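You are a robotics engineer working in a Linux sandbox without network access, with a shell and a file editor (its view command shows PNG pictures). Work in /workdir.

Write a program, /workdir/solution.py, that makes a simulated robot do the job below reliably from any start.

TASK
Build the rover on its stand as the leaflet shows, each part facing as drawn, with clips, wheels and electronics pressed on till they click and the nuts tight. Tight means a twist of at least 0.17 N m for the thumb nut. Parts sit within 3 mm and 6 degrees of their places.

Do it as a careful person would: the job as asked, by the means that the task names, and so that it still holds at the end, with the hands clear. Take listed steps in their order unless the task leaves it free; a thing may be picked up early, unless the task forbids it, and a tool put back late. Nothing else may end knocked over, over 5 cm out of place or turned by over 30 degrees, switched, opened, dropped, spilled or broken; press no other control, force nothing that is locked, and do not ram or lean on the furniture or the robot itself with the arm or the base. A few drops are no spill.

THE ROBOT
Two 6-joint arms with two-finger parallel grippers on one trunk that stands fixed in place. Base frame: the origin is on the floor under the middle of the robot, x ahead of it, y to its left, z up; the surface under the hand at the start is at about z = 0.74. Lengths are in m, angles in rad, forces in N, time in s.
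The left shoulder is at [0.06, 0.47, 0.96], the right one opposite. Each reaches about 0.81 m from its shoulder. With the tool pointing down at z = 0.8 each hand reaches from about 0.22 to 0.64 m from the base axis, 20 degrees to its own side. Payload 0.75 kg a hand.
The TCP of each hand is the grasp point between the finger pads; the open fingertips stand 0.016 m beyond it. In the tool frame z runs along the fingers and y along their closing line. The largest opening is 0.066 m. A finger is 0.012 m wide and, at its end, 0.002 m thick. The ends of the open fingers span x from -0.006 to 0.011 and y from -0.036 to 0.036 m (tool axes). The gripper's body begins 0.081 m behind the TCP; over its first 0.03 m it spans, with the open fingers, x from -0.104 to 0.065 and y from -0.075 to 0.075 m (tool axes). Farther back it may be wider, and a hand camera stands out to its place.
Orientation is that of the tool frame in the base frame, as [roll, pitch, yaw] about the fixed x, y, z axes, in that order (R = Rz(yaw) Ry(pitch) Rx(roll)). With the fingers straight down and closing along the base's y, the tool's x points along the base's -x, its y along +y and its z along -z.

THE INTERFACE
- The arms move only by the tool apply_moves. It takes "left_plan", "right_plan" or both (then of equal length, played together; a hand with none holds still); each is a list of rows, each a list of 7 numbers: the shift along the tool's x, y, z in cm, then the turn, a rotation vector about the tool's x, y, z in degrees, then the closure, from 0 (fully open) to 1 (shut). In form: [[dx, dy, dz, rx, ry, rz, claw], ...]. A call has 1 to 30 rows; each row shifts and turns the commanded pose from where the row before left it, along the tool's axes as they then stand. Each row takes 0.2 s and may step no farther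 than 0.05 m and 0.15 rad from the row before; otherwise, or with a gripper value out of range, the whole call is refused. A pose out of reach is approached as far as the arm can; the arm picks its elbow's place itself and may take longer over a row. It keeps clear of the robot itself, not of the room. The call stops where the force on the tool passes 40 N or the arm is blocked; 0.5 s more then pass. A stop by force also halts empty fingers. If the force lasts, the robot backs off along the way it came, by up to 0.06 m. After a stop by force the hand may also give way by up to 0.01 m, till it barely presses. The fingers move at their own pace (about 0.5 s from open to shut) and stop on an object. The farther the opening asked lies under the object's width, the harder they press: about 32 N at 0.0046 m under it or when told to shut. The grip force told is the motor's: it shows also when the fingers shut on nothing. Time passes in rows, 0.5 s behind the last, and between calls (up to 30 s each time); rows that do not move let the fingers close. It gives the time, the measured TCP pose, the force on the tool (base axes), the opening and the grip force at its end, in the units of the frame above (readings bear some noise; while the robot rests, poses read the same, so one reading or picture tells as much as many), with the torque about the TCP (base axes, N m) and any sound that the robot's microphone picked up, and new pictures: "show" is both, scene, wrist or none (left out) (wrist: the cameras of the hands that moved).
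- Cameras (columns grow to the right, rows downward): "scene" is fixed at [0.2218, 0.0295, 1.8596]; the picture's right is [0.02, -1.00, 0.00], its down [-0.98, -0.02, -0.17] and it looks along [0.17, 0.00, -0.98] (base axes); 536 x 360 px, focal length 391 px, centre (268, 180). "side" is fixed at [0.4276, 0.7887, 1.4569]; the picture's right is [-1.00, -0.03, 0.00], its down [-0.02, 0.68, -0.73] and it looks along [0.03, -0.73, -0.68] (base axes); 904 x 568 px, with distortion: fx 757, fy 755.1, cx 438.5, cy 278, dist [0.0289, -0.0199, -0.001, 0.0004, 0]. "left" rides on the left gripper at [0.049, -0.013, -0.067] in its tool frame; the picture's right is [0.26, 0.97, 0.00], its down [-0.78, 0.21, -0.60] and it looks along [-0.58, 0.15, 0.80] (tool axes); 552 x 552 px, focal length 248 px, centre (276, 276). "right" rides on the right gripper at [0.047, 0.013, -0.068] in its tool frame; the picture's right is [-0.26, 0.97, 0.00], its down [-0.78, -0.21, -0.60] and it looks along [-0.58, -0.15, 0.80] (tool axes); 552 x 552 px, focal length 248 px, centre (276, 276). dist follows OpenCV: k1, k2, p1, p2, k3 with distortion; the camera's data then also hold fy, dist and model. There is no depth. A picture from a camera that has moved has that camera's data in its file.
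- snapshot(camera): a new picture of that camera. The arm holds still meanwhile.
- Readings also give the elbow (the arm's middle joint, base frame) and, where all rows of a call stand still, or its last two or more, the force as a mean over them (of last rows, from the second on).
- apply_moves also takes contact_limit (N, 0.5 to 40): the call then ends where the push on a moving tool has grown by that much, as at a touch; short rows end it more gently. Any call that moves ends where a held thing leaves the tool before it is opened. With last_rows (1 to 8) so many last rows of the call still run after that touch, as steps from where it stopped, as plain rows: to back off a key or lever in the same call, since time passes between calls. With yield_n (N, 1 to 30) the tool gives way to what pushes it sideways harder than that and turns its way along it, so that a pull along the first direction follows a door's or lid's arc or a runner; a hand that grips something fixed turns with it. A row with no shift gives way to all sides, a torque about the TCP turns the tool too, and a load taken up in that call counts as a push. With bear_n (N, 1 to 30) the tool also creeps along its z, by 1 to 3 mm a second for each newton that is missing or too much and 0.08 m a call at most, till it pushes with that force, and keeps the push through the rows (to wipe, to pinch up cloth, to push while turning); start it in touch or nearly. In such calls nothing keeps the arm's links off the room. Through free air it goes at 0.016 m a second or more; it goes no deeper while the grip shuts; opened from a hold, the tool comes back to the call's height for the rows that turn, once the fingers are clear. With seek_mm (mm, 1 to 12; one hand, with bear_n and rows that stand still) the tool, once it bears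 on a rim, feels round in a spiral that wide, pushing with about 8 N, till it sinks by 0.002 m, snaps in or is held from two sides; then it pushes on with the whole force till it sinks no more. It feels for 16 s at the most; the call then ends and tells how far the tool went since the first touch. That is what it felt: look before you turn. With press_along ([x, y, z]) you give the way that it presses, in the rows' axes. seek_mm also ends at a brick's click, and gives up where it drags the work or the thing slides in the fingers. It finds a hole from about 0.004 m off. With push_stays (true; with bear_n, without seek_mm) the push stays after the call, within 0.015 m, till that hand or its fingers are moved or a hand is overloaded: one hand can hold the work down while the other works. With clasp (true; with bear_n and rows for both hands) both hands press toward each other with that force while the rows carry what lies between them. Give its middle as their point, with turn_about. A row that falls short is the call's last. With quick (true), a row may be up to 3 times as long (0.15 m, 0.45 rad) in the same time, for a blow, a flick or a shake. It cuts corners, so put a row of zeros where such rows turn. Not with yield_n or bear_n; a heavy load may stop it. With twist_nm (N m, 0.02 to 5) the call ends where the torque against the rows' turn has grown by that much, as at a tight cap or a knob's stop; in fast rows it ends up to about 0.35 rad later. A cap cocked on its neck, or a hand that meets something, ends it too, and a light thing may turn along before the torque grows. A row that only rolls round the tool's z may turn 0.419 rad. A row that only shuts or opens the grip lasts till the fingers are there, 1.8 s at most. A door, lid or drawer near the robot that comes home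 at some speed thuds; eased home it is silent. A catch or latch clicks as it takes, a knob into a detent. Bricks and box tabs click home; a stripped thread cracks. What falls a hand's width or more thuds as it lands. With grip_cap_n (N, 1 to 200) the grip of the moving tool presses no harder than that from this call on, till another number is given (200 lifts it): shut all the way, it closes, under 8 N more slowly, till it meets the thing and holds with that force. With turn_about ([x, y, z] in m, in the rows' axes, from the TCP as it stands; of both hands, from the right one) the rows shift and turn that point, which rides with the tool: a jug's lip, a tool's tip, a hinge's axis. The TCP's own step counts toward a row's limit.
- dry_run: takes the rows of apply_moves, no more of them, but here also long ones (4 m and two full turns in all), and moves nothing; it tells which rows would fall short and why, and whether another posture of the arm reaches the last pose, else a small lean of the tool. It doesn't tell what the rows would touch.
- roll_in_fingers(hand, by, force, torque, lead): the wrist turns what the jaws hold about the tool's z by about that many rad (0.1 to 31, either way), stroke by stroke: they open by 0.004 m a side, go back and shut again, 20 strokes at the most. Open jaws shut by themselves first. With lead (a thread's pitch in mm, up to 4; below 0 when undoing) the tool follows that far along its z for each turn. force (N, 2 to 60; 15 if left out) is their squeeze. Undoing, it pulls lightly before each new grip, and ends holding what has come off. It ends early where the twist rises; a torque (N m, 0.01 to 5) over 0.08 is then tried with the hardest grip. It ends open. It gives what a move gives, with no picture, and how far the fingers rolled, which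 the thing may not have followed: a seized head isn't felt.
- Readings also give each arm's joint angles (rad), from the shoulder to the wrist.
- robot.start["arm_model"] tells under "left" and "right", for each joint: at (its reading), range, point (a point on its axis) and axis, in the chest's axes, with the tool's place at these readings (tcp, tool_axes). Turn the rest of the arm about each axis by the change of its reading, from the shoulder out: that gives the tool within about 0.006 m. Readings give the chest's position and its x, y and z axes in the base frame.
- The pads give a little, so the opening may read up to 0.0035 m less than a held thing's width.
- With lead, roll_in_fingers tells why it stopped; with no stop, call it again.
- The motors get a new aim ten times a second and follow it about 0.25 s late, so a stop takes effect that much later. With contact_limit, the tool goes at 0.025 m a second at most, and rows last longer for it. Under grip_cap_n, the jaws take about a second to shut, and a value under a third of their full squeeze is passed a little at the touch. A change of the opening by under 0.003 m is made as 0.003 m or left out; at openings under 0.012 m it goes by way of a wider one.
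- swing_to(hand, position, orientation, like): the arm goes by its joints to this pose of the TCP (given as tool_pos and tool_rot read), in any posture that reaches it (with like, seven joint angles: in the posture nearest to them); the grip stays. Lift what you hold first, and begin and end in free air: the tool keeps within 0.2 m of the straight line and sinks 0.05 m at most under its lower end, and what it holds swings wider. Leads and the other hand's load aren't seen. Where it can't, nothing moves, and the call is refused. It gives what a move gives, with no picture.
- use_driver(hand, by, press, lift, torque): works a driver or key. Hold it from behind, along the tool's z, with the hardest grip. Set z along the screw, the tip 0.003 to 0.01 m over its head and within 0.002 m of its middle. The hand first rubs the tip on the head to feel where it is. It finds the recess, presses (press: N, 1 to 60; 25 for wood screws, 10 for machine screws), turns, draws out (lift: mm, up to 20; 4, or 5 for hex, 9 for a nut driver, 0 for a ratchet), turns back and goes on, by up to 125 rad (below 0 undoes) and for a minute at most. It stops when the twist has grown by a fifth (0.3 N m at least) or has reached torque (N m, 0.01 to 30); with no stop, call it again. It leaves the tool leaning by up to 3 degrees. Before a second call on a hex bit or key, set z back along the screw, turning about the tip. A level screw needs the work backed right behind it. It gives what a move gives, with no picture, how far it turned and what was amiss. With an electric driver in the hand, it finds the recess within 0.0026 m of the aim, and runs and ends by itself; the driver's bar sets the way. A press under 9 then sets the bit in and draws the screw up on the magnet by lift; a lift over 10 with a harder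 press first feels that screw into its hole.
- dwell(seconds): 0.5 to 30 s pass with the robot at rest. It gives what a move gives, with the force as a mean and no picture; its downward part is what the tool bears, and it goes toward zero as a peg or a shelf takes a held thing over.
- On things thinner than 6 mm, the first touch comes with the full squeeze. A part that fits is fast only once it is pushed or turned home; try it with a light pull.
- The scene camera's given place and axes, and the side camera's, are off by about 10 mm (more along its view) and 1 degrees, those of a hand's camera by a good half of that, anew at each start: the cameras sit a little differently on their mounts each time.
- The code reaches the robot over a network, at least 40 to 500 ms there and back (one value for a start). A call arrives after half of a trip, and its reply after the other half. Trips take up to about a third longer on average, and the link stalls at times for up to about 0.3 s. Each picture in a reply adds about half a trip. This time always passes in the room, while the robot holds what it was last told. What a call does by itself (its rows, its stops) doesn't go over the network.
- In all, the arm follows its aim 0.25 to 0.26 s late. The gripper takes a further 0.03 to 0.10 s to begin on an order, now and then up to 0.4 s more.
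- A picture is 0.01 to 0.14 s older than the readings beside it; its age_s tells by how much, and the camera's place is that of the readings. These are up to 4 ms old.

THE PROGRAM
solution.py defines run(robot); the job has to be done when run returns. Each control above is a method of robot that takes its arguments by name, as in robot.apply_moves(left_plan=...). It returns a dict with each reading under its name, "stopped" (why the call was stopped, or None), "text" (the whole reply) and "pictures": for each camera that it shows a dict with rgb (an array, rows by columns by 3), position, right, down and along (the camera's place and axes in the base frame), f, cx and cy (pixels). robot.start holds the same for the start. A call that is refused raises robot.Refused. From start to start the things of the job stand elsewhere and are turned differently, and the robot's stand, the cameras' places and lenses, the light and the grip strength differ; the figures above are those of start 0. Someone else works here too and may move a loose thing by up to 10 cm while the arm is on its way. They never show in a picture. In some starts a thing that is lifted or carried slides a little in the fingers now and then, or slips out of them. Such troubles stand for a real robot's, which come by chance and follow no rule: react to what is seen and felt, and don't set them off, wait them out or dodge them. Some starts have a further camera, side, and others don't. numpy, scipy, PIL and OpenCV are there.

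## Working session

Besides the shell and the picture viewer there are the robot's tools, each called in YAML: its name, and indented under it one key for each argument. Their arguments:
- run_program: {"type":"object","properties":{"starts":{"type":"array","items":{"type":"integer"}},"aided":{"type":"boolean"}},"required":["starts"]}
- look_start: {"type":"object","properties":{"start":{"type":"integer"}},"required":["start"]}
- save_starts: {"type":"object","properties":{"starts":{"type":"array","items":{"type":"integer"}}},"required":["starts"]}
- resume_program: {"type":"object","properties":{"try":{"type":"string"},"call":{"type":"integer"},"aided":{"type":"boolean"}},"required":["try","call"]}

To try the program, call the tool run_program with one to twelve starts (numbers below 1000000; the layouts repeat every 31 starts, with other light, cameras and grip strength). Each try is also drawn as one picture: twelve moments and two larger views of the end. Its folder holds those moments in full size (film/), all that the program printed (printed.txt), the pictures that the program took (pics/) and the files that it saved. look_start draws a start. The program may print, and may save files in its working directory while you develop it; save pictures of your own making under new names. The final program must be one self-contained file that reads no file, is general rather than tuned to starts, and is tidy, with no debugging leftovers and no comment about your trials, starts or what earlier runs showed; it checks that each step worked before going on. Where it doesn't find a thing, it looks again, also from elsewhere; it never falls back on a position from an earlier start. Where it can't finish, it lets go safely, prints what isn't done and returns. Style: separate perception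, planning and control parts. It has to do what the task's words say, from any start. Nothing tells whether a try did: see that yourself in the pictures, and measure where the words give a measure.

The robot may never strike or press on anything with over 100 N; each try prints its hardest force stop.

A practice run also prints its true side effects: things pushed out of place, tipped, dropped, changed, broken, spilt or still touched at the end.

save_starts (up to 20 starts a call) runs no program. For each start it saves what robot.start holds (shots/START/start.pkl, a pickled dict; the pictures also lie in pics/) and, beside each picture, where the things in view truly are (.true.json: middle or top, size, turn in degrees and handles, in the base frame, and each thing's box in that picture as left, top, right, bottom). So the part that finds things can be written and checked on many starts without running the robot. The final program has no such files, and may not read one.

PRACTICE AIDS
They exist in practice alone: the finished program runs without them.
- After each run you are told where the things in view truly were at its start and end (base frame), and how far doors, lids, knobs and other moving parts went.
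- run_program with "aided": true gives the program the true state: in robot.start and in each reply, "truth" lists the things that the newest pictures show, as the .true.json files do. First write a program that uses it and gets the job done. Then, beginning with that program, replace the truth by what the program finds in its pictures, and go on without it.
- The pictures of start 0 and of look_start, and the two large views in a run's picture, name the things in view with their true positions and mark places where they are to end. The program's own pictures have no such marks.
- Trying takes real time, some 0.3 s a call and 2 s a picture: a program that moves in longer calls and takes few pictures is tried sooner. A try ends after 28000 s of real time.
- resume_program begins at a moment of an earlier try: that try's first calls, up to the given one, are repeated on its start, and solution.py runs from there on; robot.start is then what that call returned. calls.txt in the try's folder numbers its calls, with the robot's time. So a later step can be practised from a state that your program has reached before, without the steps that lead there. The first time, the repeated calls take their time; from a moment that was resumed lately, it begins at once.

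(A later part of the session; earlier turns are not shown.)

```bash
cd /workdir && cat src/a_geometry.py src/b_models.py src/b_zrobot.py
```

```text
"""Builds the rover kit on its stand.

Lengths are in mm and angles in rad; poses are 4 x 4 matrices in the robot's base frame.
Parts: geometry, models of the kit, perception, planning, control, and the job itself.
"""
import copy
import functools
import itertools

import cv2
import numpy as np
from scipy.spatial import ConvexHull
from scipy.spatial.transform import Rotation

# ======================================================================================
# Geometry
# ======================================================================================

DEG = np.pi / 180
EX, EY, EZ = np.eye(3)
TABLE_Z = 740.0


def norm(v):
    return float(np.linalg.norm(v))


def unit(v):
    v = np.asarray(v, float)
    return v / np.maximum(np.linalg.norm(v, axis=-1, keepdims=True), 1e-12)


def rot(vector):
    """Rotation matrix of a rotation vector."""
    return cv2.Rodrigues(np.asarray(vector, float))[0]


def rotvec(matrix):
    return Rotation.from_matrix(matrix[:3, :3]).as_rotvec()


def angle_between(a, b):
    return float(np.arccos(np.clip(unit(a) @ unit(b), -1, 1)))


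def turn_onto(a, b):
    """The shortest rotation that takes direction a to direction b."""
    axis = np.cross(a, b)
    if norm(axis) < 1e-9:
        axis = np.cross(a, EX if abs(unit(a)[0]) < 0.9 else EY)
    return rot(unit(axis) * angle_between(a, b))


def pose(position=(0, 0, 0), rotation=np.eye(3)):
    T = np.eye(4)
    T[:3, :3], T[:3, 3] = rotation, position
    return T


def spin(vector, about=(0, 0, 0)):
    """Rigid turn by a rotation vector about a point."""
    R = rot(vector)
    return pose(np.asarray(about, float) - R @ about, R)


def inv(T):
    return pose(-T[:3, :3].T @ T[:3, 3], T[:3, :3].T)


def apply(T, points):
    return np.asarray(points, float) @ T[:3, :3].T + T[:3, 3]


def orthonormal(R):
    u, _, v = np.linalg.svd(R)
    return u @ v


def twist(step, about):
    """Rigid motion of a 6-vector (shift, turn about a point)."""
    return pose(step[:3]) @ spin(step[3:], about)


def carried_along(points, origins, axes):
    """Shift and turn at points for a unit turn about each axis."""
    return np.concatenate([np.cross(axes, points - origins), axes], -1)


def lever(offset):
    """Takes a small shift and turn at one point of a body to those at another."""
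    L = np.eye(6)
    L[:3, 3:] = np.cross(np.eye(3), offset).T
    return L


def gap(A, B):
    """Shift and turn, in the outer frame, that lead from pose A to pose B."""
    return np.r_[B[:3, 3] - A[:3, 3], rotvec(B[:3, :3] @ A[:3, :3].T)]


def blend(A, B, share):
    return twist(gap(A, B) * share, A[:3, 3]) @ A


def wrap(angle):
    return (angle + np.pi) % (2 * np.pi) - np.pi


def along(axis, u, v, w):
    """Points from coordinates across (u, v) and along (w) a named axis."""
    u, v, w = np.broadcast_arrays(u, v, w)
    order = {"x": (w, u, v), "y": (u, w, v), "z": (u, v, w)}[axis]
    return np.stack(order, -1).reshape(-1, 3).astype(float)


def box(x, y, z):
    return np.array(list(itertools.product(x, y, z)), float)


def lathe(profile, at=(0, 0), axis="z", sides=16):
    """Corners of a round body, from (radius, height) pairs."""
    a = np.arange(sides) * 2 * np.pi / sides
    r, h = np.array(profile, float).T[:, :, None]
    r = r * 2 / (1 + np.cos(np.pi / sides))
    return along(axis, at[0] + r * np.cos(a), at[1] + r * np.sin(a), h)


def rod(radius, span, at=(0, 0), axis="z", sides=16):
    return lathe([(radius, span[0]), (radius, span[1])], at, axis, sides)


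def slab(half_x, half_y, radius, z):
    """Corners of a plate with rounded corners."""
    a = (np.arange(4)[:, None] + np.linspace(0, 1, 5)).ravel() * np.pi / 2
    sx, sy = np.repeat([1, -1, -1, 1], 5), np.repeat([1, 1, -1, -1], 5)
    x, y = sx * (half_x - radius) + radius * np.cos(a), sy * (half_y - radius) + radius * np.sin(a)
    return along("z", x, y, np.array(z, float)[:, None])


class Solid:
    """A convex body of one material."""

    def __init__(self, corners, material):
        self.corners, self.material = corners, material
        hull = ConvexHull(corners)
        _, first = np.unique(hull.equations.round(5), axis=0, return_index=True)
        self.normals, self.offsets = hull.equations[first, :3], hull.equations[first, 3]
        self.centre = (corners.min(0) + corners.max(0)) / 2
        self.radius = np.linalg.norm(corners - self.centre, axis=1).max()
        self.edges = []
        for f, (triangle, beside) in enumerate(zip(hull.simplices, hull.neighbors)):
            for k, g in enumerate(beside):
                n1, n2 = hull.equations[f, :3], hull.equations[g, :3]
                if g > f and n1 @ n2 < 0.99999:
                    self.edges.append((triangle[k - 1], triangle[k - 2], n1, n2))


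class Shape:
    """A rigid thing made of convex solids, with points spread along its edges."""

    def __init__(self, pieces, spacing=2.0):
        self.pieces, self.solids = pieces, [Solid(corners, material) for corners, material in pieces]
        self.corners = np.vstack([s.corners for s in self.solids])
        self.low, self.high = self.corners.min(0), self.corners.max(0)
        self.centre = (self.low + self.high) / 2
        self.radius = np.linalg.norm(self.corners - self.centre, axis=1).max()
        self.centres = np.array([s.centre for s in self.solids])
        self.radii = np.array([s.radius for s in self.solids])
        rows, start = [], 0
        for number, solid in enumerate(self.solids):
            for i, j, n1, n2 in solid.edges:
                length = norm(solid.corners[i] - solid.corners[j])
                count = max(1, round(length / spacing))
                if length > 0.3:
                    rows += [(start + i, start + j, number, (k + 0.5) / count, length / count, *n1, *n2)
                             for k in range(count)]
            start += len(solid.corners)
        rows = np.array(rows)
        self.ends, self.owner = rows[:, :2].astype(int), rows[:, 2].astype(int)
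        self.share, self.length = rows[:, 3:4], rows[:, 4]
        self.n1, self.n2 = rows[:, 5:8], rows[:, 8:11]
        a, b = self.corners[self.ends[:, 0]], self.corners[self.ends[:, 1]]
        self.points, self.tangents = a + (b - a) * self.share, unit(b - a)
        self.sharp = (self.n1 * self.n2).sum(1) < np.cos(35 * DEG)
        self.probes = np.vstack([self.corners, self.points])
        self.planes = np.vstack([np.c_[s.normals, s.offsets] for s in self.solids])
        self.faces = np.array([len(s.normals) for s in self.solids])

    def distances(self, points, chosen=None):
        """How far points (own frame) lie outside each solid, or each chosen one; never more than it really is."""
        chosen = np.ones(len(self.solids), bool) if chosen is None else chosen
        planes, faces = self.planes[np.repeat(chosen, self.faces)], self.faces[chosen]
        return np.maximum.reduceat(planes[:, :3] @ points.T + planes[:, 3:], np.cumsum(faces) - faces, axis=0)

    def cast(self, origin, rays):
        """Distance, solid and normal of the first hit of unit rays (own frame)."""
        distance, owner = np.full(len(rays), np.inf), np.full(len(rays), -1)
        normal = np.zeros((len(rays), 3))
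        to = self.centres - origin
        ahead = to @ rays.T
        near = ((to ** 2).sum(1) - self.radii ** 2)[:, None] < ahead * np.abs(ahead)
        for number in np.flatnonzero(near.any(1)):
            solid, index = self.solids[number], np.flatnonzero(near[number])
            slope = rays[index] @ solid.normals.T
            slope[np.abs(slope) < 1e-12] = 1e-12
            t = -(solid.normals @ origin + solid.offsets) / slope
            entry = np.where(slope < 0, t, -np.inf)
            face = entry.argmax(1)
            first = entry[np.arange(len(index)), face]
            hit = (first < np.where(slope > 0, t, np.inf).min(1)) & (first > 0) & (first < distance[index])
            index = index[hit]
            distance[index], owner[index], normal[index] = first[hit], number, solid.normals[face[hit]]
        return distance, owner, normal
# ======================================================================================
# Models of the kit. The rover's frame: x across, y to the rear, z up from the chassis plate.
# ======================================================================================

SIDES = (-1, 1)
POSTS = [(43, 73.5), (-43, 73.5), (38, -71.5), (-38, -71.5)]
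STAND_HEIGHT, PLATE = 40.0, 4.0


def mark(radius, z, at=(0, 0)):
    """The mouth of a hole in a level face."""
    return rod(radius, (z, z + 0.05), at, sides=12), "hole"


def stand_pieces():
    top = STAND_HEIGHT
    pieces = [(box((-27, 27), (-45.5, 74.5), (0, top)), "wood"), (box((-45, 45), (-35.5, 64.5), (0, 3.5)), "white")]
    pieces += [(lathe([(r, top), (r, top + 9.5), (r - 1.4, top + 13)], (0, y), sides=12), "metal")
               for r, y in ((2.4, 2.5), (3.9, 62.5))]
    return pieces + [mark(3.1, 3.5, (37 * k, y)) for k in SIDES for y in (-25.5, 54.5)]


def chassis_pieces():
    pieces = [(slab(52.5, 83.5, 9, (-PLATE, 0)), "blue"), mark(2.3, 0, (0, 2.5)), mark(3.95, 0, (0, 62.5)),
              (rod(8, (-21, -PLATE), (0, -68)), "other")]
    for at in POSTS:
        pieces += [(rod(2.2, (0, 45.6), at, sides=12), "blue"),
                   (lathe([(2.47, 45.6), (2.47, 60.7), (1.5, 62.2)], at, sides=12), "metal")]
    for k in SIDES:
        walls = [((36, 38.6), (-60.1, -14.9), 8.5), ((22.3, 36), (-60.1, -57.5), 8.5), ((22.3, 36), (-17.5, -14.9), 8.5),
                 ((28.8, 49.3), (-11.9, -9.5), 7.2), ((28.8, 49.3), (61.5, 63.9), 7.2)]
        walls += [(x, y, 7.2) for x in ((26.4, 28.8), (49.3, 51.7)) for y in ((-11.9, 13.6), (31.3, 63.9))]
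        pieces += [(box(k * np.array(x), y, (0, height)), "blue") for x, y, height in walls]
    return pieces


def deck_pieces():
    pieces = [(slab(52.5, 83.5, 9, (-PLATE, 0)), "white"), (box((-22, 22), (-13.5, -3.5), (18, 27.6)), "black"),
              (rod(9, (0, 8.4), (0, -37.5)), "black"), mark(4.26, 8.4, (0, -37.5)),
              (box((-10.9, 10.9), (-74.4, -64.4), (0, 9.8)), "black"),
              (box((-6.2, 6.2), (-70.7, -68.1), (9.8, 9.85)), "hole")]
    pieces += [mark(2.9, 0, at) for at in POSTS]
    for k in SIDES:
        pieces += [(box((14 * k, 22 * k), (-13.5, -3.5), (0, 18)), "black")]
        for y in (16.5, 72.5):
            pieces += [(rod(3.5, (0, 4.8), (21 * k, y), sides=12), "metal"),
                       (lathe([(1.5, 4.8), (1.5, 9.4), (0.75, 10.9)], (21 * k, y), sides=8), "metal")]
    return pieces


def battery_pieces():
    return [(slab(35, 19, 4.3, (0, 20.4)), "green"), (box((-25, 25), (-13, 13), (20.4, 20.6)), "white")]


def motor_pieces():
    return [(box((-9.6, 9.6), (-12.8, 34.5), (-11, 11)), "yellow"), (rod(10.1, (-31.2, -12.8), axis="y"), "metal"),
            (rod(10.1, (-35, -31.2), axis="y"), "black"),
            (lathe([(2.56, 9.6), (2.56, 25), (1.6, 27)], (23.6, 0), "x", 12), "white")]


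def clip_pieces():
    depth = (-7.6, 7.6)
    legs = [(np.vstack([box((9.9 * k, 13.3 * k), depth, (-15.2, 4.4)), box((11.1 * k, 13.3 * k), depth, (-17.6,))]), "red")
            for k in SIDES]
    return legs + [(box((-13.3, 13.3), depth, (4.4, 8.4)), "red"), (box((-6, 6), depth, (8.4, 18)), "red")]


def wheel_pieces():
    """The axle lies along x; the spoked side faces +x."""
    return [(lathe([(30.2, -12.7), (32.5, -9.2), (32.5, 9.2), (30.2, 12.7)], axis="x", sides=32), "black"),
            (rod(24.3, (-12.8, 12.8), axis="x", sides=24), "yellow"), (rod(3, (-12.85, -12.8), axis="x"), "hole")]


def spacer_pieces():
    return [(rod(6, (-21, 21)), "metal"), mark(3.2, 21), mark(3.2, -21.05)]


def nut_pieces():
    return [(rod(12, (4, 13), sides=24), "brass"), (rod(7, (0, 4)), "brass"), mark(2.75, 13), mark(2.75, -0.05)]


def board_pieces():
    pieces = [(slab(26.7, 34, 3.3, (0, 1.6)), "green"), (box((-7.1, 7.1), (19.9, 34), (1.6, 12)), "white"),
              (box((-6.9, 6.9), (-8.9, 4.9), (1.6, 2.8)), "hole")]
    for k in SIDES:
        pieces += [(box((21.5 * k, 26.6 * k), (-22, 22), (1.6, 10.1)), "black")]
        pieces += [mark(1.9, 1.6, (21 * k, y)) for y in (-28, 28)]
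    return pieces


def sensor_pieces():
    blade = np.vstack([box((-6, 6), (-1.1, 1.1), (0, -6.5)), box((-5.3, 5.3), (-0.4, 0.4), (-8,))])
    pieces = [(box((-22.5, 22.5), (-0.8, 0.6), (5, 26)), "blue"), (box((-14, 14), (0.6, 1.9), (10, 21)), "black"),
              (box((-8, 8), (-2.1, 2.1), (0, 5)), "black"), (blade, "brass")]
    return pieces + [(rod(8, (-13, -0.8), (12.8 * k, 15.5), "y"), "metal") for k in SIDES]


def beacon_pieces():
    return [(rod(10.65, (0, 9)), "black"), (lathe([(10.25, 9), (10.25, 21), (8.15, 26)]), "orange"),
            (lathe([(2.6, -8), (3.7, -7), (3.7, 0)], sides=12), "black")]


def leaflet_pieces():
    sheet = box((0, 1.5), (-210, 210), (0, 297)) @ rot(30 * DEG * EY).T
    return [(sheet, "white")]


def peg_plate_pieces():
    pegs = [(rod(2, (8, 20), (25 * i, 28 * j), sides=8), "wood") for i in SIDES for j in SIDES]
    return pegs + [(box((-40, 40), (-45, 45), (0, 8)), "wood")]


def deck_rest_pieces():
    bars = [(box((-45, 45), (38 * k, 50 * k), (0, 12)), "wood") for k in SIDES]
    return bars + [(box((-6, 6), (-38, 38), (0, 4.5)), "wood")]


def socket_block_pieces():
    boxes = [((-45, -11), (-17, 17), (0, 12)), ((-11, 11), (-17, 17), (0, 6)), ((11, 45), (-17, 17), (0, 12)),
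             ((11, 45), (-14, -7.5), (12, 18.5))]
    return [(box(*spans), "wood") for spans in boxes]


class Kind:
    """A sort of part: its shape, the ways it can lie and the places where it can be pinched.

    clues: material, least and most area and height over the table of patches that give it away.
    downs: own directions that point down when it lies on the table, the usual ones first.
    pinches: middle, closing direction, width and cost of each pair of faces that the fingers can take.
    axle: its axis, if it is round; halves: axes about which half a turn changes nothing.
    perches: heights of its origin at which it may be found upright on a holder; cradle: the box of the first one.
    """

    def __init__(self, name, pieces, clues=(), downs=(-EZ,), pinches=(), axle=None, halves=(), perches=(), cradle=None):
        self.name, self.clues, self.pinches, self.axle = name, clues, pinches, axle
        self.shape, self.body = Shape(pieces, 2.0), Shape([piece for piece in pieces if piece[1] != "hole"], 4.0)
        self.flips = [np.eye(4)] + [spin(np.pi * axis) for axis in halves]
        spins = [np.eye(4)] if axle is None else [spin(k * 15 * DEG * axle) for k in range(24)]
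        self.symmetries = np.array([flip @ turn for flip in self.flips for turn in spins])
        self.rests = [self.resting(unit(down)) for down in downs]
        self.perches = [pose((0, 0, TABLE_Z + height)) for height in perches]
        self.cradle = cradle and Shape([(box(*cradle), "wood")], 8)

    def resting(self, down):
        """The pose, over the base's origin, in which it lies on the table on its face in this direction."""
        planes = ConvexHull(self.body.corners).equations
        centre = self.body.centre if self.axle is None else self.axle * (self.axle @ self.body.centre)
        face = planes[np.argmax(planes[:, :3] @ down / -(planes[:, :3] @ centre + planes[:, 3]))]
        R = turn_onto(face[:3], -EZ)
        return pose([*-(R @ centre)[:2], TABLE_Z - face[3]], R)

    def headings(self, T, count):
        """A level pose turned to so many headings, or to one if that makes no difference."""
        upright = self.axle is not None and abs(T[2, :3] @ self.axle) > 0.9
        return [spin(2 * np.pi * k / count * EZ) @ T for k in range(1 if upright else count)]

    def stances(self):
        """The poses, over the base's origin, in which it may be found."""
        count = int(np.clip(self.shape.radius * 0.7, 18, 60))
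        return [T for level in self.perches[:1] + self.rests for T in self.headings(level, count)]

    def nearest(self, T, wanted):
        """Of all poses that look just like T, the one turned most like another."""
        poses = [T @ flip for flip in self.flips]
        if self.axle is not None:
            poses = [pose(P[:3, 3], turn_onto(wanted[:3, :3] @ self.axle, P[:3, :3] @ self.axle) @ wanted[:3, :3])
                     for P in poses]
        return max(poses, key=lambda P: (P[:3, :3] * wanted[:3, :3]).sum())

    def settled(self, T, levels=None):
        """The pose nearest to T in which it lies on the table or a holder, or as in one of the given poses."""
        options = []
        for rest, flip in itertools.product(levels or self.rests + self.perches, self.flips):
            up = (rest @ flip)[2, :3]
            if self.axle is not None:
                lengthwise = up @ self.axle
                across = unit(T[2, :3] - self.axle * (T[2, :3] @ self.axle) + 1e-9 * EY)
                up = lengthwise * self.axle + np.sqrt(max(0.0, 1 - lengthwise ** 2)) * across
            options.append((norm([rest[2, 3] - T[2, 3], *100 * (up - T[2, :3])]), rest[2, 3], up))
        _, height, up = min(options, key=lambda option: option[0])
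        return pose([*T[:2, 3], height], turn_onto(T[:3, :3] @ up, EZ) @ T[:3, :3])


STAND = Kind("stand", stand_pieces())
LEAFLET = Kind("leaflet", leaflet_pieces(), downs=[], perches=[0])
PEG_PLATE = Kind("peg plate", peg_plate_pieces(), [("wood", 2500, 12000, 8)], halves=[EZ])
DECK_REST = Kind("deck rest", deck_rest_pieces(), [("wood", 1200, 6000, 10)], halves=[EZ])
SOCKET_BLOCK = Kind("socket block", socket_block_pieces(), [("wood", 1200, 6000, 10)])
CHASSIS = Kind("chassis", chassis_pieces(), [("blue", 4000, 35000, 25)], perches=[23.7], cradle=((-45, 45), (-55, 75), (0, 18)),
               pinches=[((0, 2, 5), EX, 57.6, 0), ((0, 2, 6.6), EX, 57.6, 0.5)])
DECK = Kind("upper deck", deck_pieces(), [("black", 200, 3000, 25)], perches=[16], cradle=((-45, 45), (-55, 55), (0, 11)),
            pinches=[((0, -8.5, 22), EY, 10, 0.3), ((0, -8.5, 19), EX, 44, 0)])
BATTERY = Kind("battery", battery_pieces(), [("green", 300, 5500, 15)], halves=[EZ],
               pinches=[((0, 0, 11), EY, 38, 0)] + [((x, 0, 15), EY, 38, 0.03 * abs(x)) for x in (-20, -10, 10, 20)])
MOTOR = Kind("motor", motor_pieces(), [("yellow", 400, 4000, 14)], [-EZ, EZ, -EX],
             [((0, -4, z), EX, 19.2, 0) for z in (-3, 3)] + [((0, -4, 0), EZ, 22, 0.2)])
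CLIP = Kind("clip", clip_pieces(), [("red", 120, 2000, 9)], [EY, -EZ, EX], halves=[EZ],
            pinches=[((0, 0, 3), EX, 26.6, 0), ((0, 0, 14), EX, 12, 0.4), ((0, 0, 11), EY, 15.2, 0.2)])
WHEEL = Kind("wheel", wheel_pieces(), [("black", 650, 8500, 38)], [EX, -EX], [((0, 0, 20), EX, 25.6, 0), ((0, 0, 26), EX, 25.6, 0.2)],
             axle=EX, perches=[36], cradle=((-21, 21), (-30, 30), (0, 11)))
SPACER = Kind("spacer", spacer_pieces(), [("hole", 3, 70, 42), ("hole", 3, 70, 50), ("metal", 200, 1000, 7)], [-EZ, EX],
              [((0, 0, 12), EX, 12, 0), ((0, 0, 0), EX, 12, 0.3)], axle=EZ, halves=[EX], perches=[29, 24.7])
NUT = Kind("thumb nut", nut_pieces(), [("hole", 3, 60, 13), ("brass", 100, 1150, 9)], [-EZ, EZ],
           [((0, 0, 8.5), EX, 24, 0)], axle=EZ)
BOARD = Kind("board", board_pieces(), [("green", 500, 7000, 3)],
             pinches=[((0, 0, 7), EX, 53.3, 0), ((0, 0, 8.6), EX, 53.3, 0.3)] + [((0, 14 * k, 8.3), EX, 53.3, 0.7) for k in SIDES])
SENSOR = Kind("sensor", sensor_pieces(), [("blue", 100, 3000, 12)], [-EY, EY, (0, -0.4, 1)],
              [((0, -6, 15.5), EX, 41.6, 0)] + [((12.8 * k, -6, 15.5), EZ, 16, 0.6) for k in SIDES])
BEACON = Kind("beacon", beacon_pieces(), [("orange", 110, 1500, 12)], [EX, EZ], [((0, 0, 11), EX, 20.8, 0)], axle=EZ)

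HOLDERS = [PEG_PLATE, SOCKET_BLOCK, DECK_REST]
KIT = {CHASSIS: 1, DECK: 1, WHEEL: 2, BATTERY: 1, MOTOR: 2, BOARD: 1, CLIP: 2, BEACON: 1, SENSOR: 1, NUT: 4, SPACER: 4}


class Seat:
    """A part's place on the rover.

    host: the kind that carries it; T: its pose in the host's frame; way: the direction in which it goes on.
    depth: how far it goes from the first touch; tips: its points that touch first.
    fix: how it is made fast: "drop", "click", "squeeze" or "screw"; crown: its point that takes a push.
    """

    def __init__(self, kind, host, T, depth, tips, fix="drop", crown=None, way=-EZ):
        self.kind, self.host, self.T, self.depth, self.way = kind, host, T, depth, way
        self.tips, self.fix, self.crown = np.array(tips, float), fix, crown


def assembly_steps():
    """The leaflet's steps, each a list of seats."""
    return [
        [Seat(CHASSIS, STAND, pose((0, 0, STAND_HEIGHT + PLATE)), 13, [(0, 2.5, -PLATE), (0, 62.5, -PLATE)])],
        [Seat(BATTERY, CHASSIS, pose((0, -37.5, 0)), 8.5, box((-33, 33), (-17, 17), (0,)))],
        [Seat(MOTOR, CHASSIS, pose((39.05 * k, 26, 11), rot((k - 1) * np.pi / 2 * EY)), 7.2,
              [(0, -35, -11 * k), (0, 34.5, -11 * k)]) for k in SIDES],
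        [Seat(CLIP, CHASSIS, pose((39.05 * k, 22.45, 17.6)), 22, box((-11, 11), (0,), (-17.6,)), "click", (0, 0, 18))
         for k in SIDES],
        [Seat(WHEEL, CHASSIS, pose((66.5 * k, 49.6, 11), rot((k - 1) * np.pi / 2 * EZ)), 12.4, [(-12.8, 0, 0)],
              "squeeze", way=-k * EX) for k in SIDES],
        [Seat(SPACER, CHASSIS, pose((*at, 21)), 62.2, [(0, 0, -21)]) for at in POSTS],
        [Seat(DECK, CHASSIS, pose((0, 0, 46)), 20.2, [(*at, -PLATE) for at in POSTS])],
        [Seat(NUT, CHASSIS, pose((*at, 46)), 16.2, [(0, 0, 0)], "screw") for at in POSTS],
        [Seat(BOARD, DECK, pose((0, 44.5, 4.8)), 6.1, box((-21, 21), (-28, 28), (0,)), "click", (0, -2, 2.8))],
        [Seat(BEACON, DECK, pose((0, -37.5, 8.4)), 8, [(0, 0, -8)], "click", (0, 0, 26))],
        [Seat(SENSOR, DECK, pose((0, -69.4, 9.8)), 8, box((-6, 6), (0,), (-8,)), "click", (0, 0, 26))]]


def rover_shadow(wheels):
    """The space under and around the rover, in the stand's frame, with or without that of its wheels."""
    boxes = [box((-53, 53), (-84, 84), (0, 110))] + [box((-100, 100), (15, 84), (0, 90))] * wheels
    return Shape([(corners, "other") for corners in boxes], 8)


# ======================================================================================
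# Model of the robot
# ======================================================================================

HANDS = ("left", "right")
OPENING = 66.0
FINGERTIP, PAD = np.array([3.0, 0.0, 16.0]), np.array([3.0, 0.0, 12.0])


def turns(axis, angles):
    """Rotations about one coordinate axis."""
    R = np.zeros(np.shape(angles) + (3, 3))
    i, j = (axis + 1) % 3, (axis + 2) % 3
    R[..., axis, axis], R[..., i, i], R[..., j, j] = 1, np.cos(angles), np.cos(angles)
    R[..., j, i], R[..., i, j] = np.sin(angles), -np.sin(angles)
    return R


class Chain:
    """Kinematics of one arm: waist, shoulder, elbow and a wrist of three joints. Works on batches."""

    AXES = (2, 1, 1, 2, 1, 2)
    LINKS = np.array([(0, 0, 0), (59.6, 0, 300), (0, 0, 300), (0, 0, 0), (0, 0, 0), (0, 0, 200)])
    LOW = np.array([-2.0, -1.7, 0.4, -2.95, 0.25, -2.97])
    HIGH = np.array([2.0, 1.205, 2.9, 2.95, 2.13, 2.97])
    MASSES = {1: (0.8, (20, 0, 200)), 2: (0.75, (0, 0, 170)), 5: (0.75, (-20, 0, 90))}

    def __init__(self, shoulder):
        self.shoulder = np.array(shoulder, float)

    def links(self, q):
        """A point on each joint's axis, the axes, the weight's torque about them (N m) and the tool's pose."""
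        q = np.asarray(q, float)
        R, p = np.broadcast_to(np.eye(3), q.shape[:-1] + (3, 3)), np.broadcast_to(self.shoulder, q.shape[:-1] + (3,))
        origins, axes, torque = np.zeros(q.shape + (3,)), np.zeros(q.shape + (3,)), np.zeros(q.shape)
        for j, axis in enumerate(self.AXES):
            origins[..., j, :], axes[..., j, :] = p, R[..., axis]
            R = R @ turns(axis, q[..., j])
            if j in self.MASSES:
                mass, centre = self.MASSES[j]
                lever = (p + R @ np.array(centre, float))[..., None, :] - origins
                torque += 0.00981 * mass * (axes[..., 1] * lever[..., 0] - axes[..., 0] * lever[..., 1])
            p = p + R @ self.LINKS[j]
        T = np.zeros(q.shape[:-1] + (4, 4))
        T[..., :3, :3], T[..., :3, 3], T[..., 3, 3] = R, p, 1
        return origins, axes, torque, T

    def tool(self, q):
        return self.links(q)[3]

    def solve(self, T):
        """Joint angles for tool poses; a pose too far away gets a stretched elbow, which allows() rejects."""
        wrist = T[..., :3, 3] - self.LINKS[5, 2] * T[..., :3, 2] - self.shoulder
        upper, fore, crank = norm(self.LINKS[1]), self.LINKS[2, 2], np.arctan2(self.LINKS[1, 0], self.LINKS[1, 2])
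        bend = np.arccos(np.clip(((wrist ** 2).sum(-1) - upper ** 2 - fore ** 2) / (2 * upper * fore), -1, 1))
        waist, elbow = np.arctan2(wrist[..., 1], wrist[..., 0]), bend + crank
        shoulder = (np.arctan2(np.hypot(wrist[..., 0], wrist[..., 1]), wrist[..., 2]) - crank
                    - np.arctan2(fore * np.sin(bend), upper + fore * np.cos(bend)))
        M = turns(1, -shoulder - elbow) @ turns(2, -waist) @ T[..., :3, :3]
        return np.stack([waist, shoulder, elbow, np.arctan2(M[..., 1, 2], M[..., 0, 2]),
                         np.arccos(np.clip(M[..., 2, 2], -1, 1)), np.arctan2(M[..., 2, 1], -M[..., 2, 0])], -1)

    def allows(self, q):
        return ((q > self.LOW) & (q < self.HIGH)).all(-1)

    def strain(self, q):
        """How awkward postures are: close to a limit, stretched or with the wrist nearly straight."""
        room = np.minimum(q - self.LOW, self.HIGH - q)
        cost = (np.clip(1 - room / [0.2, 0.15, 0.35, 0.5, 0.4, 0.2], 0, 1) ** 2).sum(-1) + 0.1 * np.abs(q[..., 3])
        return np.where(self.allows(q), cost, np.inf)


def finger_pieces(opening, margin=0.0):
    """The tapering ends of both fingers, in the tool's frame."""
    wider = margin * np.array([-1, 1])
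    return [(np.vstack([box((-2, 8) + wider, k * (opening / 2 + np.array([0.15, 1.75]) + wider), (16 + margin,)),
                        box((-18.6, 17.7) + 2 * wider, k * (opening / 2 + np.array([4.5, 22.2]) + 2 * wider), (-32,))]),
             "black") for k in SIDES]


def finger_root_pieces(opening):
    levels = [((-18.6, 17.7), (4.5, 22.2), -32), ((-25, 28), (5, 25), -41), ((-28, 28), (6, 25), -55),
              ((-20, 20), (3, 25), -73)]
    return [(np.vstack([box(x, k * (opening / 2 + np.array(y)), (z,)) for x, y, z in levels]), "black") for k in SIDES]


def finger_shape(opening, margin=0.0):
    return Shape(finger_pieces(opening, margin), 1.5)


def finger_root_shape(opening):
    return Shape(finger_root_pieces(opening), 50)


@functools.lru_cache(maxsize=None)
def gripper_shape(hand, opening):
    """Fingers, rail, motor, wrist, the housing behind and the camera in front."""
    camera = -15 if hand == "left" else 15
    body = [box((-24, 24), (-78, 78), (-102, -70)), box((-38, 30), (-30, 30), (-225, -100)),
            np.vstack([box((-109,), (-26, 26), (-120, -86)), box((-36,), (-26, 26), (-145, -100))]),
            np.vstack([box((43, 70), (camera - 15, camera + 15), (-95, -64)),
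                       box((22,), (camera - 7, camera + 7), (-90, -76))])]
    return Shape(finger_pieces(opening) + finger_root_pieces(opening) + [(corners, "black") for corners in body], 5)


def trunk_shape():
    """The platform that carries the arms, and their feet."""
    feet = [(rod(105, (800, 990), (60, 470 * k)), "black") for k in SIDES]
    return Shape(feet + [(box((-100, 182), (-680, 680), (760, 845)), "black")], 20)
```

```bash
cd /workdir && cat src/c_vision.py
```

```text
# ======================================================================================
# Perception: pictures, and models fitted to them
# ======================================================================================

MATERIALS = ["blue", "green", "red", "yellow", "brass", "wood", "orange", "black", "white", "metal", "hole", "other"]
MATERIAL = {name: number for number, name in enumerate(MATERIALS)}
UNKNOWN = MATERIAL["other"]
# hue and its spread in degrees, and the saturations between which the colour becomes certain
HUES = {"blue": (222, 16, 0.06, 0.22), "green": (142, 22, 0.05, 0.18), "red": (0, 10, 0.12, 0.3),
        "yellow": (50, 7, 0.12, 0.4), "brass": (43, 8, 0.08, 0.25), "wood": (31, 7, 0.1, 0.25),
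        "orange": (22, 8, 0.3, 0.5)}


def ramp(value, low, high):
    return np.clip((value - low) / (high - low), 0, 1)


def likeness(colours):
    """How much colours (the bare table being 1, 1, 1) look like each material."""
    r, g, b = np.moveaxis(colours, -1, 0)
    x, y, level = r - (g + b) / 2, (g - b) * 0.866, colours.max(-1)
    hue, saturation = np.arctan2(y, x), np.hypot(x, y) / (level + 0.15)
    grey = 1 - ramp(saturation, 0.12, 0.25)
    table = {name: np.exp(-0.5 * (wrap(hue - centre * DEG) / (spread * DEG)) ** 2) * ramp(saturation, low, high)
             for name, (centre, spread, low, high) in HUES.items()}
    table["brass"] = np.maximum(table["brass"], ramp(colours.min(-1), 1.05, 1.3))
    table["black"] = grey * (1 - ramp(level, 0.4, 0.7))
    table["white"] = grey * ramp(level, 0.55, 1.05)
    table["metal"] = grey * ramp(level, 0.1, 0.3)
    table["hole"] = table["other"] = np.ones_like(level)
    return np.stack([table[name] for name in MATERIALS], -1).astype(np.float32)


class Frame:
    """A pose that a fit may adjust."""

    def __init__(self, T):
        self.T = np.array(T, float)


class Picture(Frame):
    """A camera's picture; T is the camera's pose (x right, y down, z along)."""

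    SCALE = np.float32(8192)

    def __init__(self, data):
        super().__init__(pose(np.array(data["position"]) * 1000,
                              orthonormal(np.array([data["right"], data["down"], data["along"]]).T)))
        self.f, self.centre = float(data["f"]), np.array([data["cx"], data["cy"]]) - 0.5
        rgb = np.ascontiguousarray(data["rgb"])
        if data.get("dist") is not None:
            lens = np.array([[self.f, 0, self.centre[0]], [0, data.get("fy", self.f), self.centre[1]], [0, 0, 1]])
            plain = lens.copy()
            plain[1, 1] = self.f
            rgb = cv2.undistort(rgb, lens, np.array(data["dist"], float), None, plain)
        self.rgb = rgb  #D
        self.size, self.hidden, self.riders = np.array(rgb.shape[1::-1]), np.zeros(rgb.shape[:2], np.uint8), []
        smooth = cv2.GaussianBlur(rgb.astype(np.float32), (0, 0), 0.6)
        self.levels = (smooth / self.table_colour(smooth) * self.SCALE).astype(np.uint16)

    def table_colour(self, smooth):
        v, u = np.mgrid[4:self.size[1]:8, 4:self.size[0]:8]
        uv = np.c_[u.ravel(), v.ravel()]
        colours, spot = smooth[uv[:, 1], uv[:, 0]] + 1, self.on_level(uv, TABLE_Z)
        usable = (np.ptp(colours, axis=1) < 0.3 * colours.max(1)) & (colours.mean(1) > 70)
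        central = usable & (np.abs(spot[:, 0] - 480) < 260) & (np.abs(spot[:, 1]) < 600)
        colours = colours[central if central.sum() > 150 else usable]
        if len(colours) < 20:
            return np.full(3, 170, np.float32)
        level = colours.mean(1)
        return (np.median(colours / level[:, None], axis=0) * np.percentile(level, 65)).astype(np.float32)

    def project(self, points):
        local = apply(inv(self.T), points)
        return local[..., :2] / np.maximum(local[..., 2:], 1e-3) * self.f + self.centre

    def rays(self, uv):
        flat = (np.asarray(uv, float) - self.centre) / self.f
        return unit(np.concatenate([flat, np.ones_like(flat[..., :1])], -1)) @ self.T[:3, :3].T

    def on_level(self, uv, z):
        rays = self.rays(uv)
        return self.T[:3, 3] + rays * ((z - self.T[2, 3]) / np.minimum(rays[..., 2], -1e-3))[..., None]

    def shows(self, uv, margin=2):
        inside = ((uv > margin) & (uv < self.size - 1 - margin)).all(-1)
        u, v = np.moveaxis(np.clip(np.rint(uv), 0, self.size - 1).astype(int), -1, 0)
        return inside & (self.hidden[v, u] == 0)

    def sample(self, uv):
        levels = cv2.remap(self.levels, uv.astype(np.float32), None, cv2.INTER_LINEAR, borderMode=cv2.BORDER_REPLICATE)
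        return levels / self.SCALE

    def cover(self, things, margin):
        """The pixels that things cover, widened by a margin."""
        mask = np.zeros_like(self.hidden)
        for thing in things:
            for solid in thing.shape.solids:
                corners = apply(thing.T, solid.corners)
                uv = self.project(corners[(corners - self.T[:3, 3]) @ self.T[:3, 2] > 2])
                if len(uv) > 2:
                    cv2.fillConvexPoly(mask, cv2.convexHull(np.clip(np.rint(uv), -9999, 9999).astype(np.int32)), 1)
        return cv2.dilate(mask, cv2.getStructuringElement(cv2.MORPH_ELLIPSE, (2 * margin + 1,) * 2))

    def share_seen(self, thing):
        """How much of a thing lies in the picture and outside its hidden parts."""
        points = apply(thing.T, thing.shape.points[::max(1, len(thing.shape.points) // 40)])
        return float((self.shows(self.project(points)) & ((points - self.T[:3, 3]) @ self.T[:3, 2] > 15)).mean())


class Thing(Frame):
    """A shape at a pose."""

    def __init__(self, shape, T, part=None):
        super().__init__(T)
        self.shape, self.part = shape, part


def cast(things, origin, rays):
    """First hits of unit rays: distance, thing, solid, material and normal."""
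    distance, normal = np.full(len(rays), np.inf), np.zeros((len(rays), 3))
    which, solid, material = np.full(len(rays), -1), np.full(len(rays), -1), np.full(len(rays), UNKNOWN)
    for number, thing in enumerate(things):
        to = apply(thing.T, thing.shape.centre) - origin
        ahead = rays @ to
        index = np.flatnonzero(to @ to - thing.shape.radius ** 2 < ahead * np.abs(ahead))
        if len(index):
            d, owner, n = thing.shape.cast(apply(inv(thing.T), origin), rays[index] @ thing.T[:3, :3])
            hit = d < distance[index]
            index, owner = index[hit], owner[hit]
            distance[index], which[index], solid[index] = d[hit], number, owner
            material[index] = np.array([MATERIAL[s.material] for s in thing.shape.solids])[owner]
            normal[index] = n[hit] @ thing.T[:3, :3].T
    return distance, which, solid, material, normal


class Outline:
    """The edges of one thing that a picture should show, and where they are found in it."""

    def __init__(self, picture, thing, others=(), most=900):
        self.picture, self.thing = picture, thing
        shape, eye = thing.shape, picture.T[:3, 3]
        to_eye = apply(inv(thing.T), eye) - shape.points
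        front1, front2 = (shape.n1 * to_eye).sum(1) > 0, (shape.n2 * to_eye).sum(1) > 0
        index = np.flatnonzero((front1 != front2) | (front1 & shape.sharp))
        points = apply(thing.T, shape.points[index])
        index = index[picture.shows(picture.project(points)) & ((points - eye) @ picture.T[:3, 2] > 15)]
        thinning = max(1.0, len(index) / (2 * most))
        index = index[np.arange(0, len(index) - 0.5, thinning).astype(int)]
        points = apply(thing.T, shape.points[index])
        uv = picture.project(points)
        tangent = picture.project(points + shape.tangents[index] @ thing.T[:3, :3].T) - uv
        length = np.linalg.norm(tangent, axis=1) * shape.length[index] * thinning
        normal = unit(tangent[:, ::-1] * [1, -1])
        riders = [Thing(rider.shape, picture.T @ rider.T) for rider in picture.riders]
        hits = cast([thing] + [o for o in others if o is not thing] + riders, eye,
                    picture.rays(np.vstack([uv + 0.6 * normal, uv - 0.6 * normal])))
        distance, which, solid, material, facing = (h.reshape(2, len(index), *h.shape[1:]) for h in hits)
        depth = np.linalg.norm(points - eye, axis=1)
        own = (which == 0) & (solid == shape.owner[index])
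        slack = 0.7 + 2.5 * depth / picture.f
        seen = own.any(0) & (distance > depth - slack).all(0) & (length > 0.2)
        same = (material[0] == material[1]) & ((facing[0] * facing[1]).sum(1) > 0.85)
        step = np.ptp(np.minimum(distance, 1e4), axis=0) > 2 * slack
        keep = seen & (~same | step)
        faint = np.where(same, 0.3, np.where(material[0] == material[1], 0.6, 1.0))
        faint = faint * np.where((np.abs(points[:, 2] - TABLE_Z) < 2.5) & (material == UNKNOWN).any(0), 0.4, 1)
        self.index, self.normal, self.material = index[keep], normal[keep], material[:, keep]
        self.weight = (np.minimum(length, 4) / 3 * faint)[keep]
        self.found, self.strength = np.zeros((keep.sum(), 1, 2)), np.zeros((keep.sum(), 1))

    def points(self):
        return apply(self.thing.T, self.thing.shape.points[self.index])

    def search(self, reach):
        """Collects the likely places of each edge point within reach pixels across it."""
        if not len(self.index):
            return
        uv, normal = self.picture.project(self.points()), self.normal
        offsets = np.arange(-reach - 2.5, reach + 2.6, 0.5)
        line = uv[:, None] + offsets[:, None] * normal[:, None]
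        aside = (normal[:, ::-1] * [1, -1])[:, None]
        colours = sum(self.picture.sample(line + k * aside) for k in (-1, 0, 1)) / 3
        change = colours[:, 2:] - colours[:, :-2]
        tint = change - change.mean(-1, keepdims=True)
        slope = np.sqrt((change ** 2).mean(-1) + 3 * (tint ** 2).mean(-1))
        before, here, after = slope[:, 2:-4], slope[:, 3:-3], slope[:, 4:-2]
        peak = (here > before) & (here >= after) & self.picture.shows(line[:, 4:-4], 1)
        best = np.argsort(-here * peak, axis=1)[:, :2 + int(reach / 2)]
        row = np.arange(len(uv))[:, None]
        before, here, after = before[row, best], here[row, best], after[row, best]
        place = offsets[best + 4] + 0.25 * np.clip((before - after) / np.minimum(before - 2 * here + after, -1e-6), -1, 1)
        plus, minus = colours[row, best + 7], colours[row, best + 1]
        floor = 0.012 + 0.03 * (plus + minus).mean(-1) / 2
        self.strength = peak[row, best] * here ** 2 / (here ** 2 + floor ** 2) * self.agreement(plus, minus)
        self.found = uv[:, None] + place[..., None] * normal[:, None]

    def agreement(self, plus, minus):
        """How well the colours on both sides of an edge suit the materials expected there."""
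        row, (a, b) = np.arange(len(plus)), self.material
        on_plus, on_minus = likeness(plus), likeness(minus)
        darker = (minus.mean(-1) - plus.mean(-1)) / (minus.mean(-1) + plus.mean(-1) + 0.1)
        tone = np.array([{"black": -2, "hole": -1, "white": 1}.get(name, 0) for name in MATERIALS])
        votes = np.sign(tone[b] - tone[a])[:, None] * np.clip(darker * 8, -1, 1) * 0.7
        for material, sign in ((a, 1), (b, -1)):
            coloured = (material < len(HUES))[:, None]
            votes = votes + coloured * sign * 2 * (on_plus[row, :, material] - on_minus[row, :, material])
        present = np.where((a == b)[:, None], np.maximum(on_plus[row, :, a], on_minus[row, :, a]),
                           on_plus[row, :, a] * 0.5 + on_minus[row, :, b] * 0.5)
        expected = np.where((a == b) | ((tone[a] == tone[b]) & (np.minimum(a, b) >= len(HUES))), 0.7, 0.3)
        return np.clip(expected[:, None] + votes, 0.03, 1) * (0.2 + 0.8 * ramp(present, 0.1, 0.7))

    def misses(self, spread):
        """Each point's distance to its likeliest place in the picture, and the trust in that place."""
        miss = ((self.found - self.picture.project(self.points())[:, None]) * self.normal[:, None]).sum(-1)
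        trust = self.strength * np.exp(-0.5 * (miss / spread) ** 2)
        row, best = np.arange(len(miss)), trust.argmax(1)
        return miss[row, best], trust[row, best]

    def pull(self):
        """Pixels across the edge for each mm that its point moves."""
        local = apply(inv(self.picture.T), self.points())
        inward = -(self.normal * local[:, :2]).sum(1) / local[:, 2]
        return (np.c_[self.normal, inward] * self.picture.f / local[:, 2:]) @ self.picture.T[:3, :3].T

    def quality(self):
        """The share of the expected edges that the picture bears out."""
        return float(self.weight @ self.misses(0.9)[1] / (self.weight.sum() + 1))

    def evidence(self):
        """The thing's pose as seen from the camera, and the information on it, in the thing's own axes."""
        (miss, trust), T = self.misses(0.7), self.thing.T
        pull, weight = self.pull() @ T[:3, :3], np.sqrt(trust * self.weight) / 0.8
        rows = np.c_[pull, np.cross(self.thing.shape.points[self.index], pull)] * weight[:, None]
        information = rows.T @ rows
        step = np.linalg.solve(information + np.diag(np.repeat([4.0, 0.08], 3) ** -2), rows.T @ (miss * weight))
        return inv(self.picture.T) @ T @ pose(step[:3], rot(step[3:])), information


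class Tie:
    """What is known of a frame's pose beforehand: relative to another frame, or to the base."""

    def __init__(self, frame, shift, turn, to=None, at=None):
        """shift, turn: how far it may be off, at the origin and in the axes of the pose at (else at its own origin)."""
        self.frame, self.to = frame, to or Frame(np.eye(4))
        self.relative = inv(self.to.T) @ frame.T
        at = pose(frame.T[:3, 3]) if at is None else at
        spread = np.r_[np.broadcast_to(shift, 3), np.broadcast_to(turn, 3)]
        self.weights = np.kron(np.eye(2), at[:3, :3].T) / spread[:, None] @ lever(at[:3, 3] - frame.T[:3, 3])


class Fit:
    """Adjusts frames so that the edges of things fall on their edges in pictures."""

    def __init__(self, sights, ties, others=()):
        self.sights, self.ties = sights, ties
        self.frames = list({id(t.frame): t.frame for t in ties}.values())
        self.slot = {id(f): slice(6 * k, 6 * k + 6) for k, f in enumerate(self.frames)}
        self.others = list({id(t): t for t in [*others, *(thing for _, thing in sights)]}.values())
        self.outlines, self.information = [], np.eye(6 * len(self.frames))

    def run(self, reach=6, most=900):
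        while True:
            self.outlines = [Outline(picture, thing, self.others, most) for picture, thing in self.sights]
            for outline in self.outlines:
                outline.search(max(reach, 2))
            for share in (0.6, 0.5, 0.4, 0.3):
                self.step(max(reach * share, 0.6))
            if reach <= 2:
                return self
            reach = max(reach * 0.5, 2)

    def rows(self, outline, spread):
        miss, trust = outline.misses(spread)
        pull, points = outline.pull(), outline.points()
        rows = np.zeros((len(miss), 6 * len(self.frames)))
        for frame, sign in ((outline.thing, 1), (outline.picture, -1)):
            if id(frame) in self.slot:
                rows[:, self.slot[id(frame)]] = sign * np.c_[pull, np.cross(points - frame.T[:3, 3], pull)]
        weight = np.sqrt(trust * outline.weight) / (1.3 * spread)
        return rows * weight[:, None], miss * weight

    def tie_rows(self, tie):
        rows = np.zeros((6, 6 * len(self.frames)))
        rows[:, self.slot[id(tie.frame)]] = np.eye(6)
        if id(tie.to) in self.slot:
            rows[:, self.slot[id(tie.to)]] = -lever(tie.frame.T[:3, 3] - tie.to.T[:3, 3])
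        return tie.weights @ rows, tie.weights @ gap(tie.frame.T, tie.to.T @ tie.relative)

    def step(self, spread):
        blocks = [self.rows(o, spread) for o in self.outlines if len(o.index)] + [self.tie_rows(t) for t in self.ties]
        self.information = sum(a.T @ a for a, _ in blocks)
        change = np.linalg.solve(self.information, sum(a.T @ b for a, b in blocks))
        for frame in self.frames:
            frame.T = twist(change[self.slot[id(frame)]], frame.T[:3, 3]) @ frame.T

    def quality(self, thing):
        """The share of a thing's expected edges that was found, and their length in pixels."""
        outlines = [o for o in self.outlines if o.thing is thing]
        lengths = np.array([3 * o.weight.sum() for o in outlines])
        return float(lengths @ [o.quality() for o in outlines] / (lengths.sum() + 1e-6)), float(lengths.sum())


class Matcher:
    """Slides outlines over a part of a picture to find where they match best."""

    def __init__(self, picture, middle, half, slack=1.2):
        self.picture, self.half = picture, int(half)
        self.corner = np.rint(middle).astype(int) - self.half
        v, u = np.mgrid[:2 * self.half + 1, :2 * self.half + 1]
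        uv = np.stack([u, v], -1) + self.corner
        colours, shown = picture.sample(uv), picture.shows(uv, 0)
        du, dv = cv2.Sobel(colours, -1, 1, 0) / 8, cv2.Sobel(colours, -1, 0, 1) / 8
        slopes = [np.sqrt(((du * np.cos(a) + dv * np.sin(a)) ** 2).mean(-1)) for a in np.arange(8) * np.pi / 8]
        floor = 0.008 + 0.02 * colours.mean(-1)
        self.edges = []
        for k in range(8):
            edge = np.maximum(slopes[k] - slopes[k - 4], 0)
            edge = np.where(shown, edge ** 2 / (edge ** 2 + floor ** 2), 0.3).astype(np.float32)
            self.edges.append(cv2.GaussianBlur(edge, (0, 0), slack))
        self.looks = np.where(shown, np.moveaxis(likeness(colours), -1, 0), 0.3).astype(np.float32)

    def best_shift(self, outline, reach):
        """The best score of an outline and its shift in pixels."""
        uv = self.picture.project(outline.points()) - self.corner
        turn = np.rint(np.arctan2(outline.normal[:, 1], outline.normal[:, 0]) / np.pi * 8).astype(int) % 8
        spots = np.rint([uv, uv + 1.8 * outline.normal, uv - 1.8 * outline.normal]).astype(int)
        spots = np.clip(spots, reach, 2 * self.half - reach)
        total = np.zeros((2 * reach + 1,) * 2, np.float32)
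        for k, (a, b) in enumerate(outline.material.T):
            here, plus, minus = ((slice(v - reach, v + reach + 1), slice(u - reach, u + reach + 1))
                                 for u, v in spots[:, k])
            if a == UNKNOWN:
                a, b, plus, minus = b, a, minus, plus
            if b != UNKNOWN:
                colour = (self.looks[a][plus] + self.looks[b][minus]) / 2
            elif a < len(HUES) or a == MATERIAL["black"]:
                colour = self.looks[a][plus] * (1 - 0.8 * self.looks[a][minus])
            else:
                colour = self.looks[a][plus]
            total += outline.weight[k] * (self.edges[turn[k]][here] + 0.2) * (colour + 0.15)
        v, u = np.unravel_index(total.argmax(), total.shape)
        return float(total[v, u] / (outline.weight.sum() + 3)), np.array([u - reach, v - reach])


def match_poses(picture, shape, poses, reach, others=(), level=True):
    """Ranks poses of a shape, each shifted by up to reach mm (on its level, or across the view)."""
    middles = np.array([apply(T, shape.centre) for T in poses])
    local = apply(inv(picture.T), middles.mean(0))
    if local[2] < 20:
        return []
    scale = picture.f / local[2]
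    pixels = int(np.clip(reach * scale, 2, 90))
    extent = (shape.radius + np.linalg.norm(middles - middles.mean(0), axis=1).max()) * scale * norm(local) / local[2]
    matcher = Matcher(picture, picture.project(middles.mean(0)), min(extent + pixels + 6, 420))
    ranked = []
    for T, middle in zip(poses, middles):
        outline = Outline(picture, Thing(shape, T), others, most=70)
        if len(outline.index) > 5:
            score, shift = matcher.best_shift(outline, pixels)
            uv, eye = picture.project(middle) + shift, picture.T[:3, 3]
            moved = picture.on_level(uv, middle[2]) if level else eye + picture.rays(uv) * norm(middle - eye)
            ranked.append((score, pose(moved - middle) @ T))
    return sorted(ranked, key=lambda entry: -entry[0])
```

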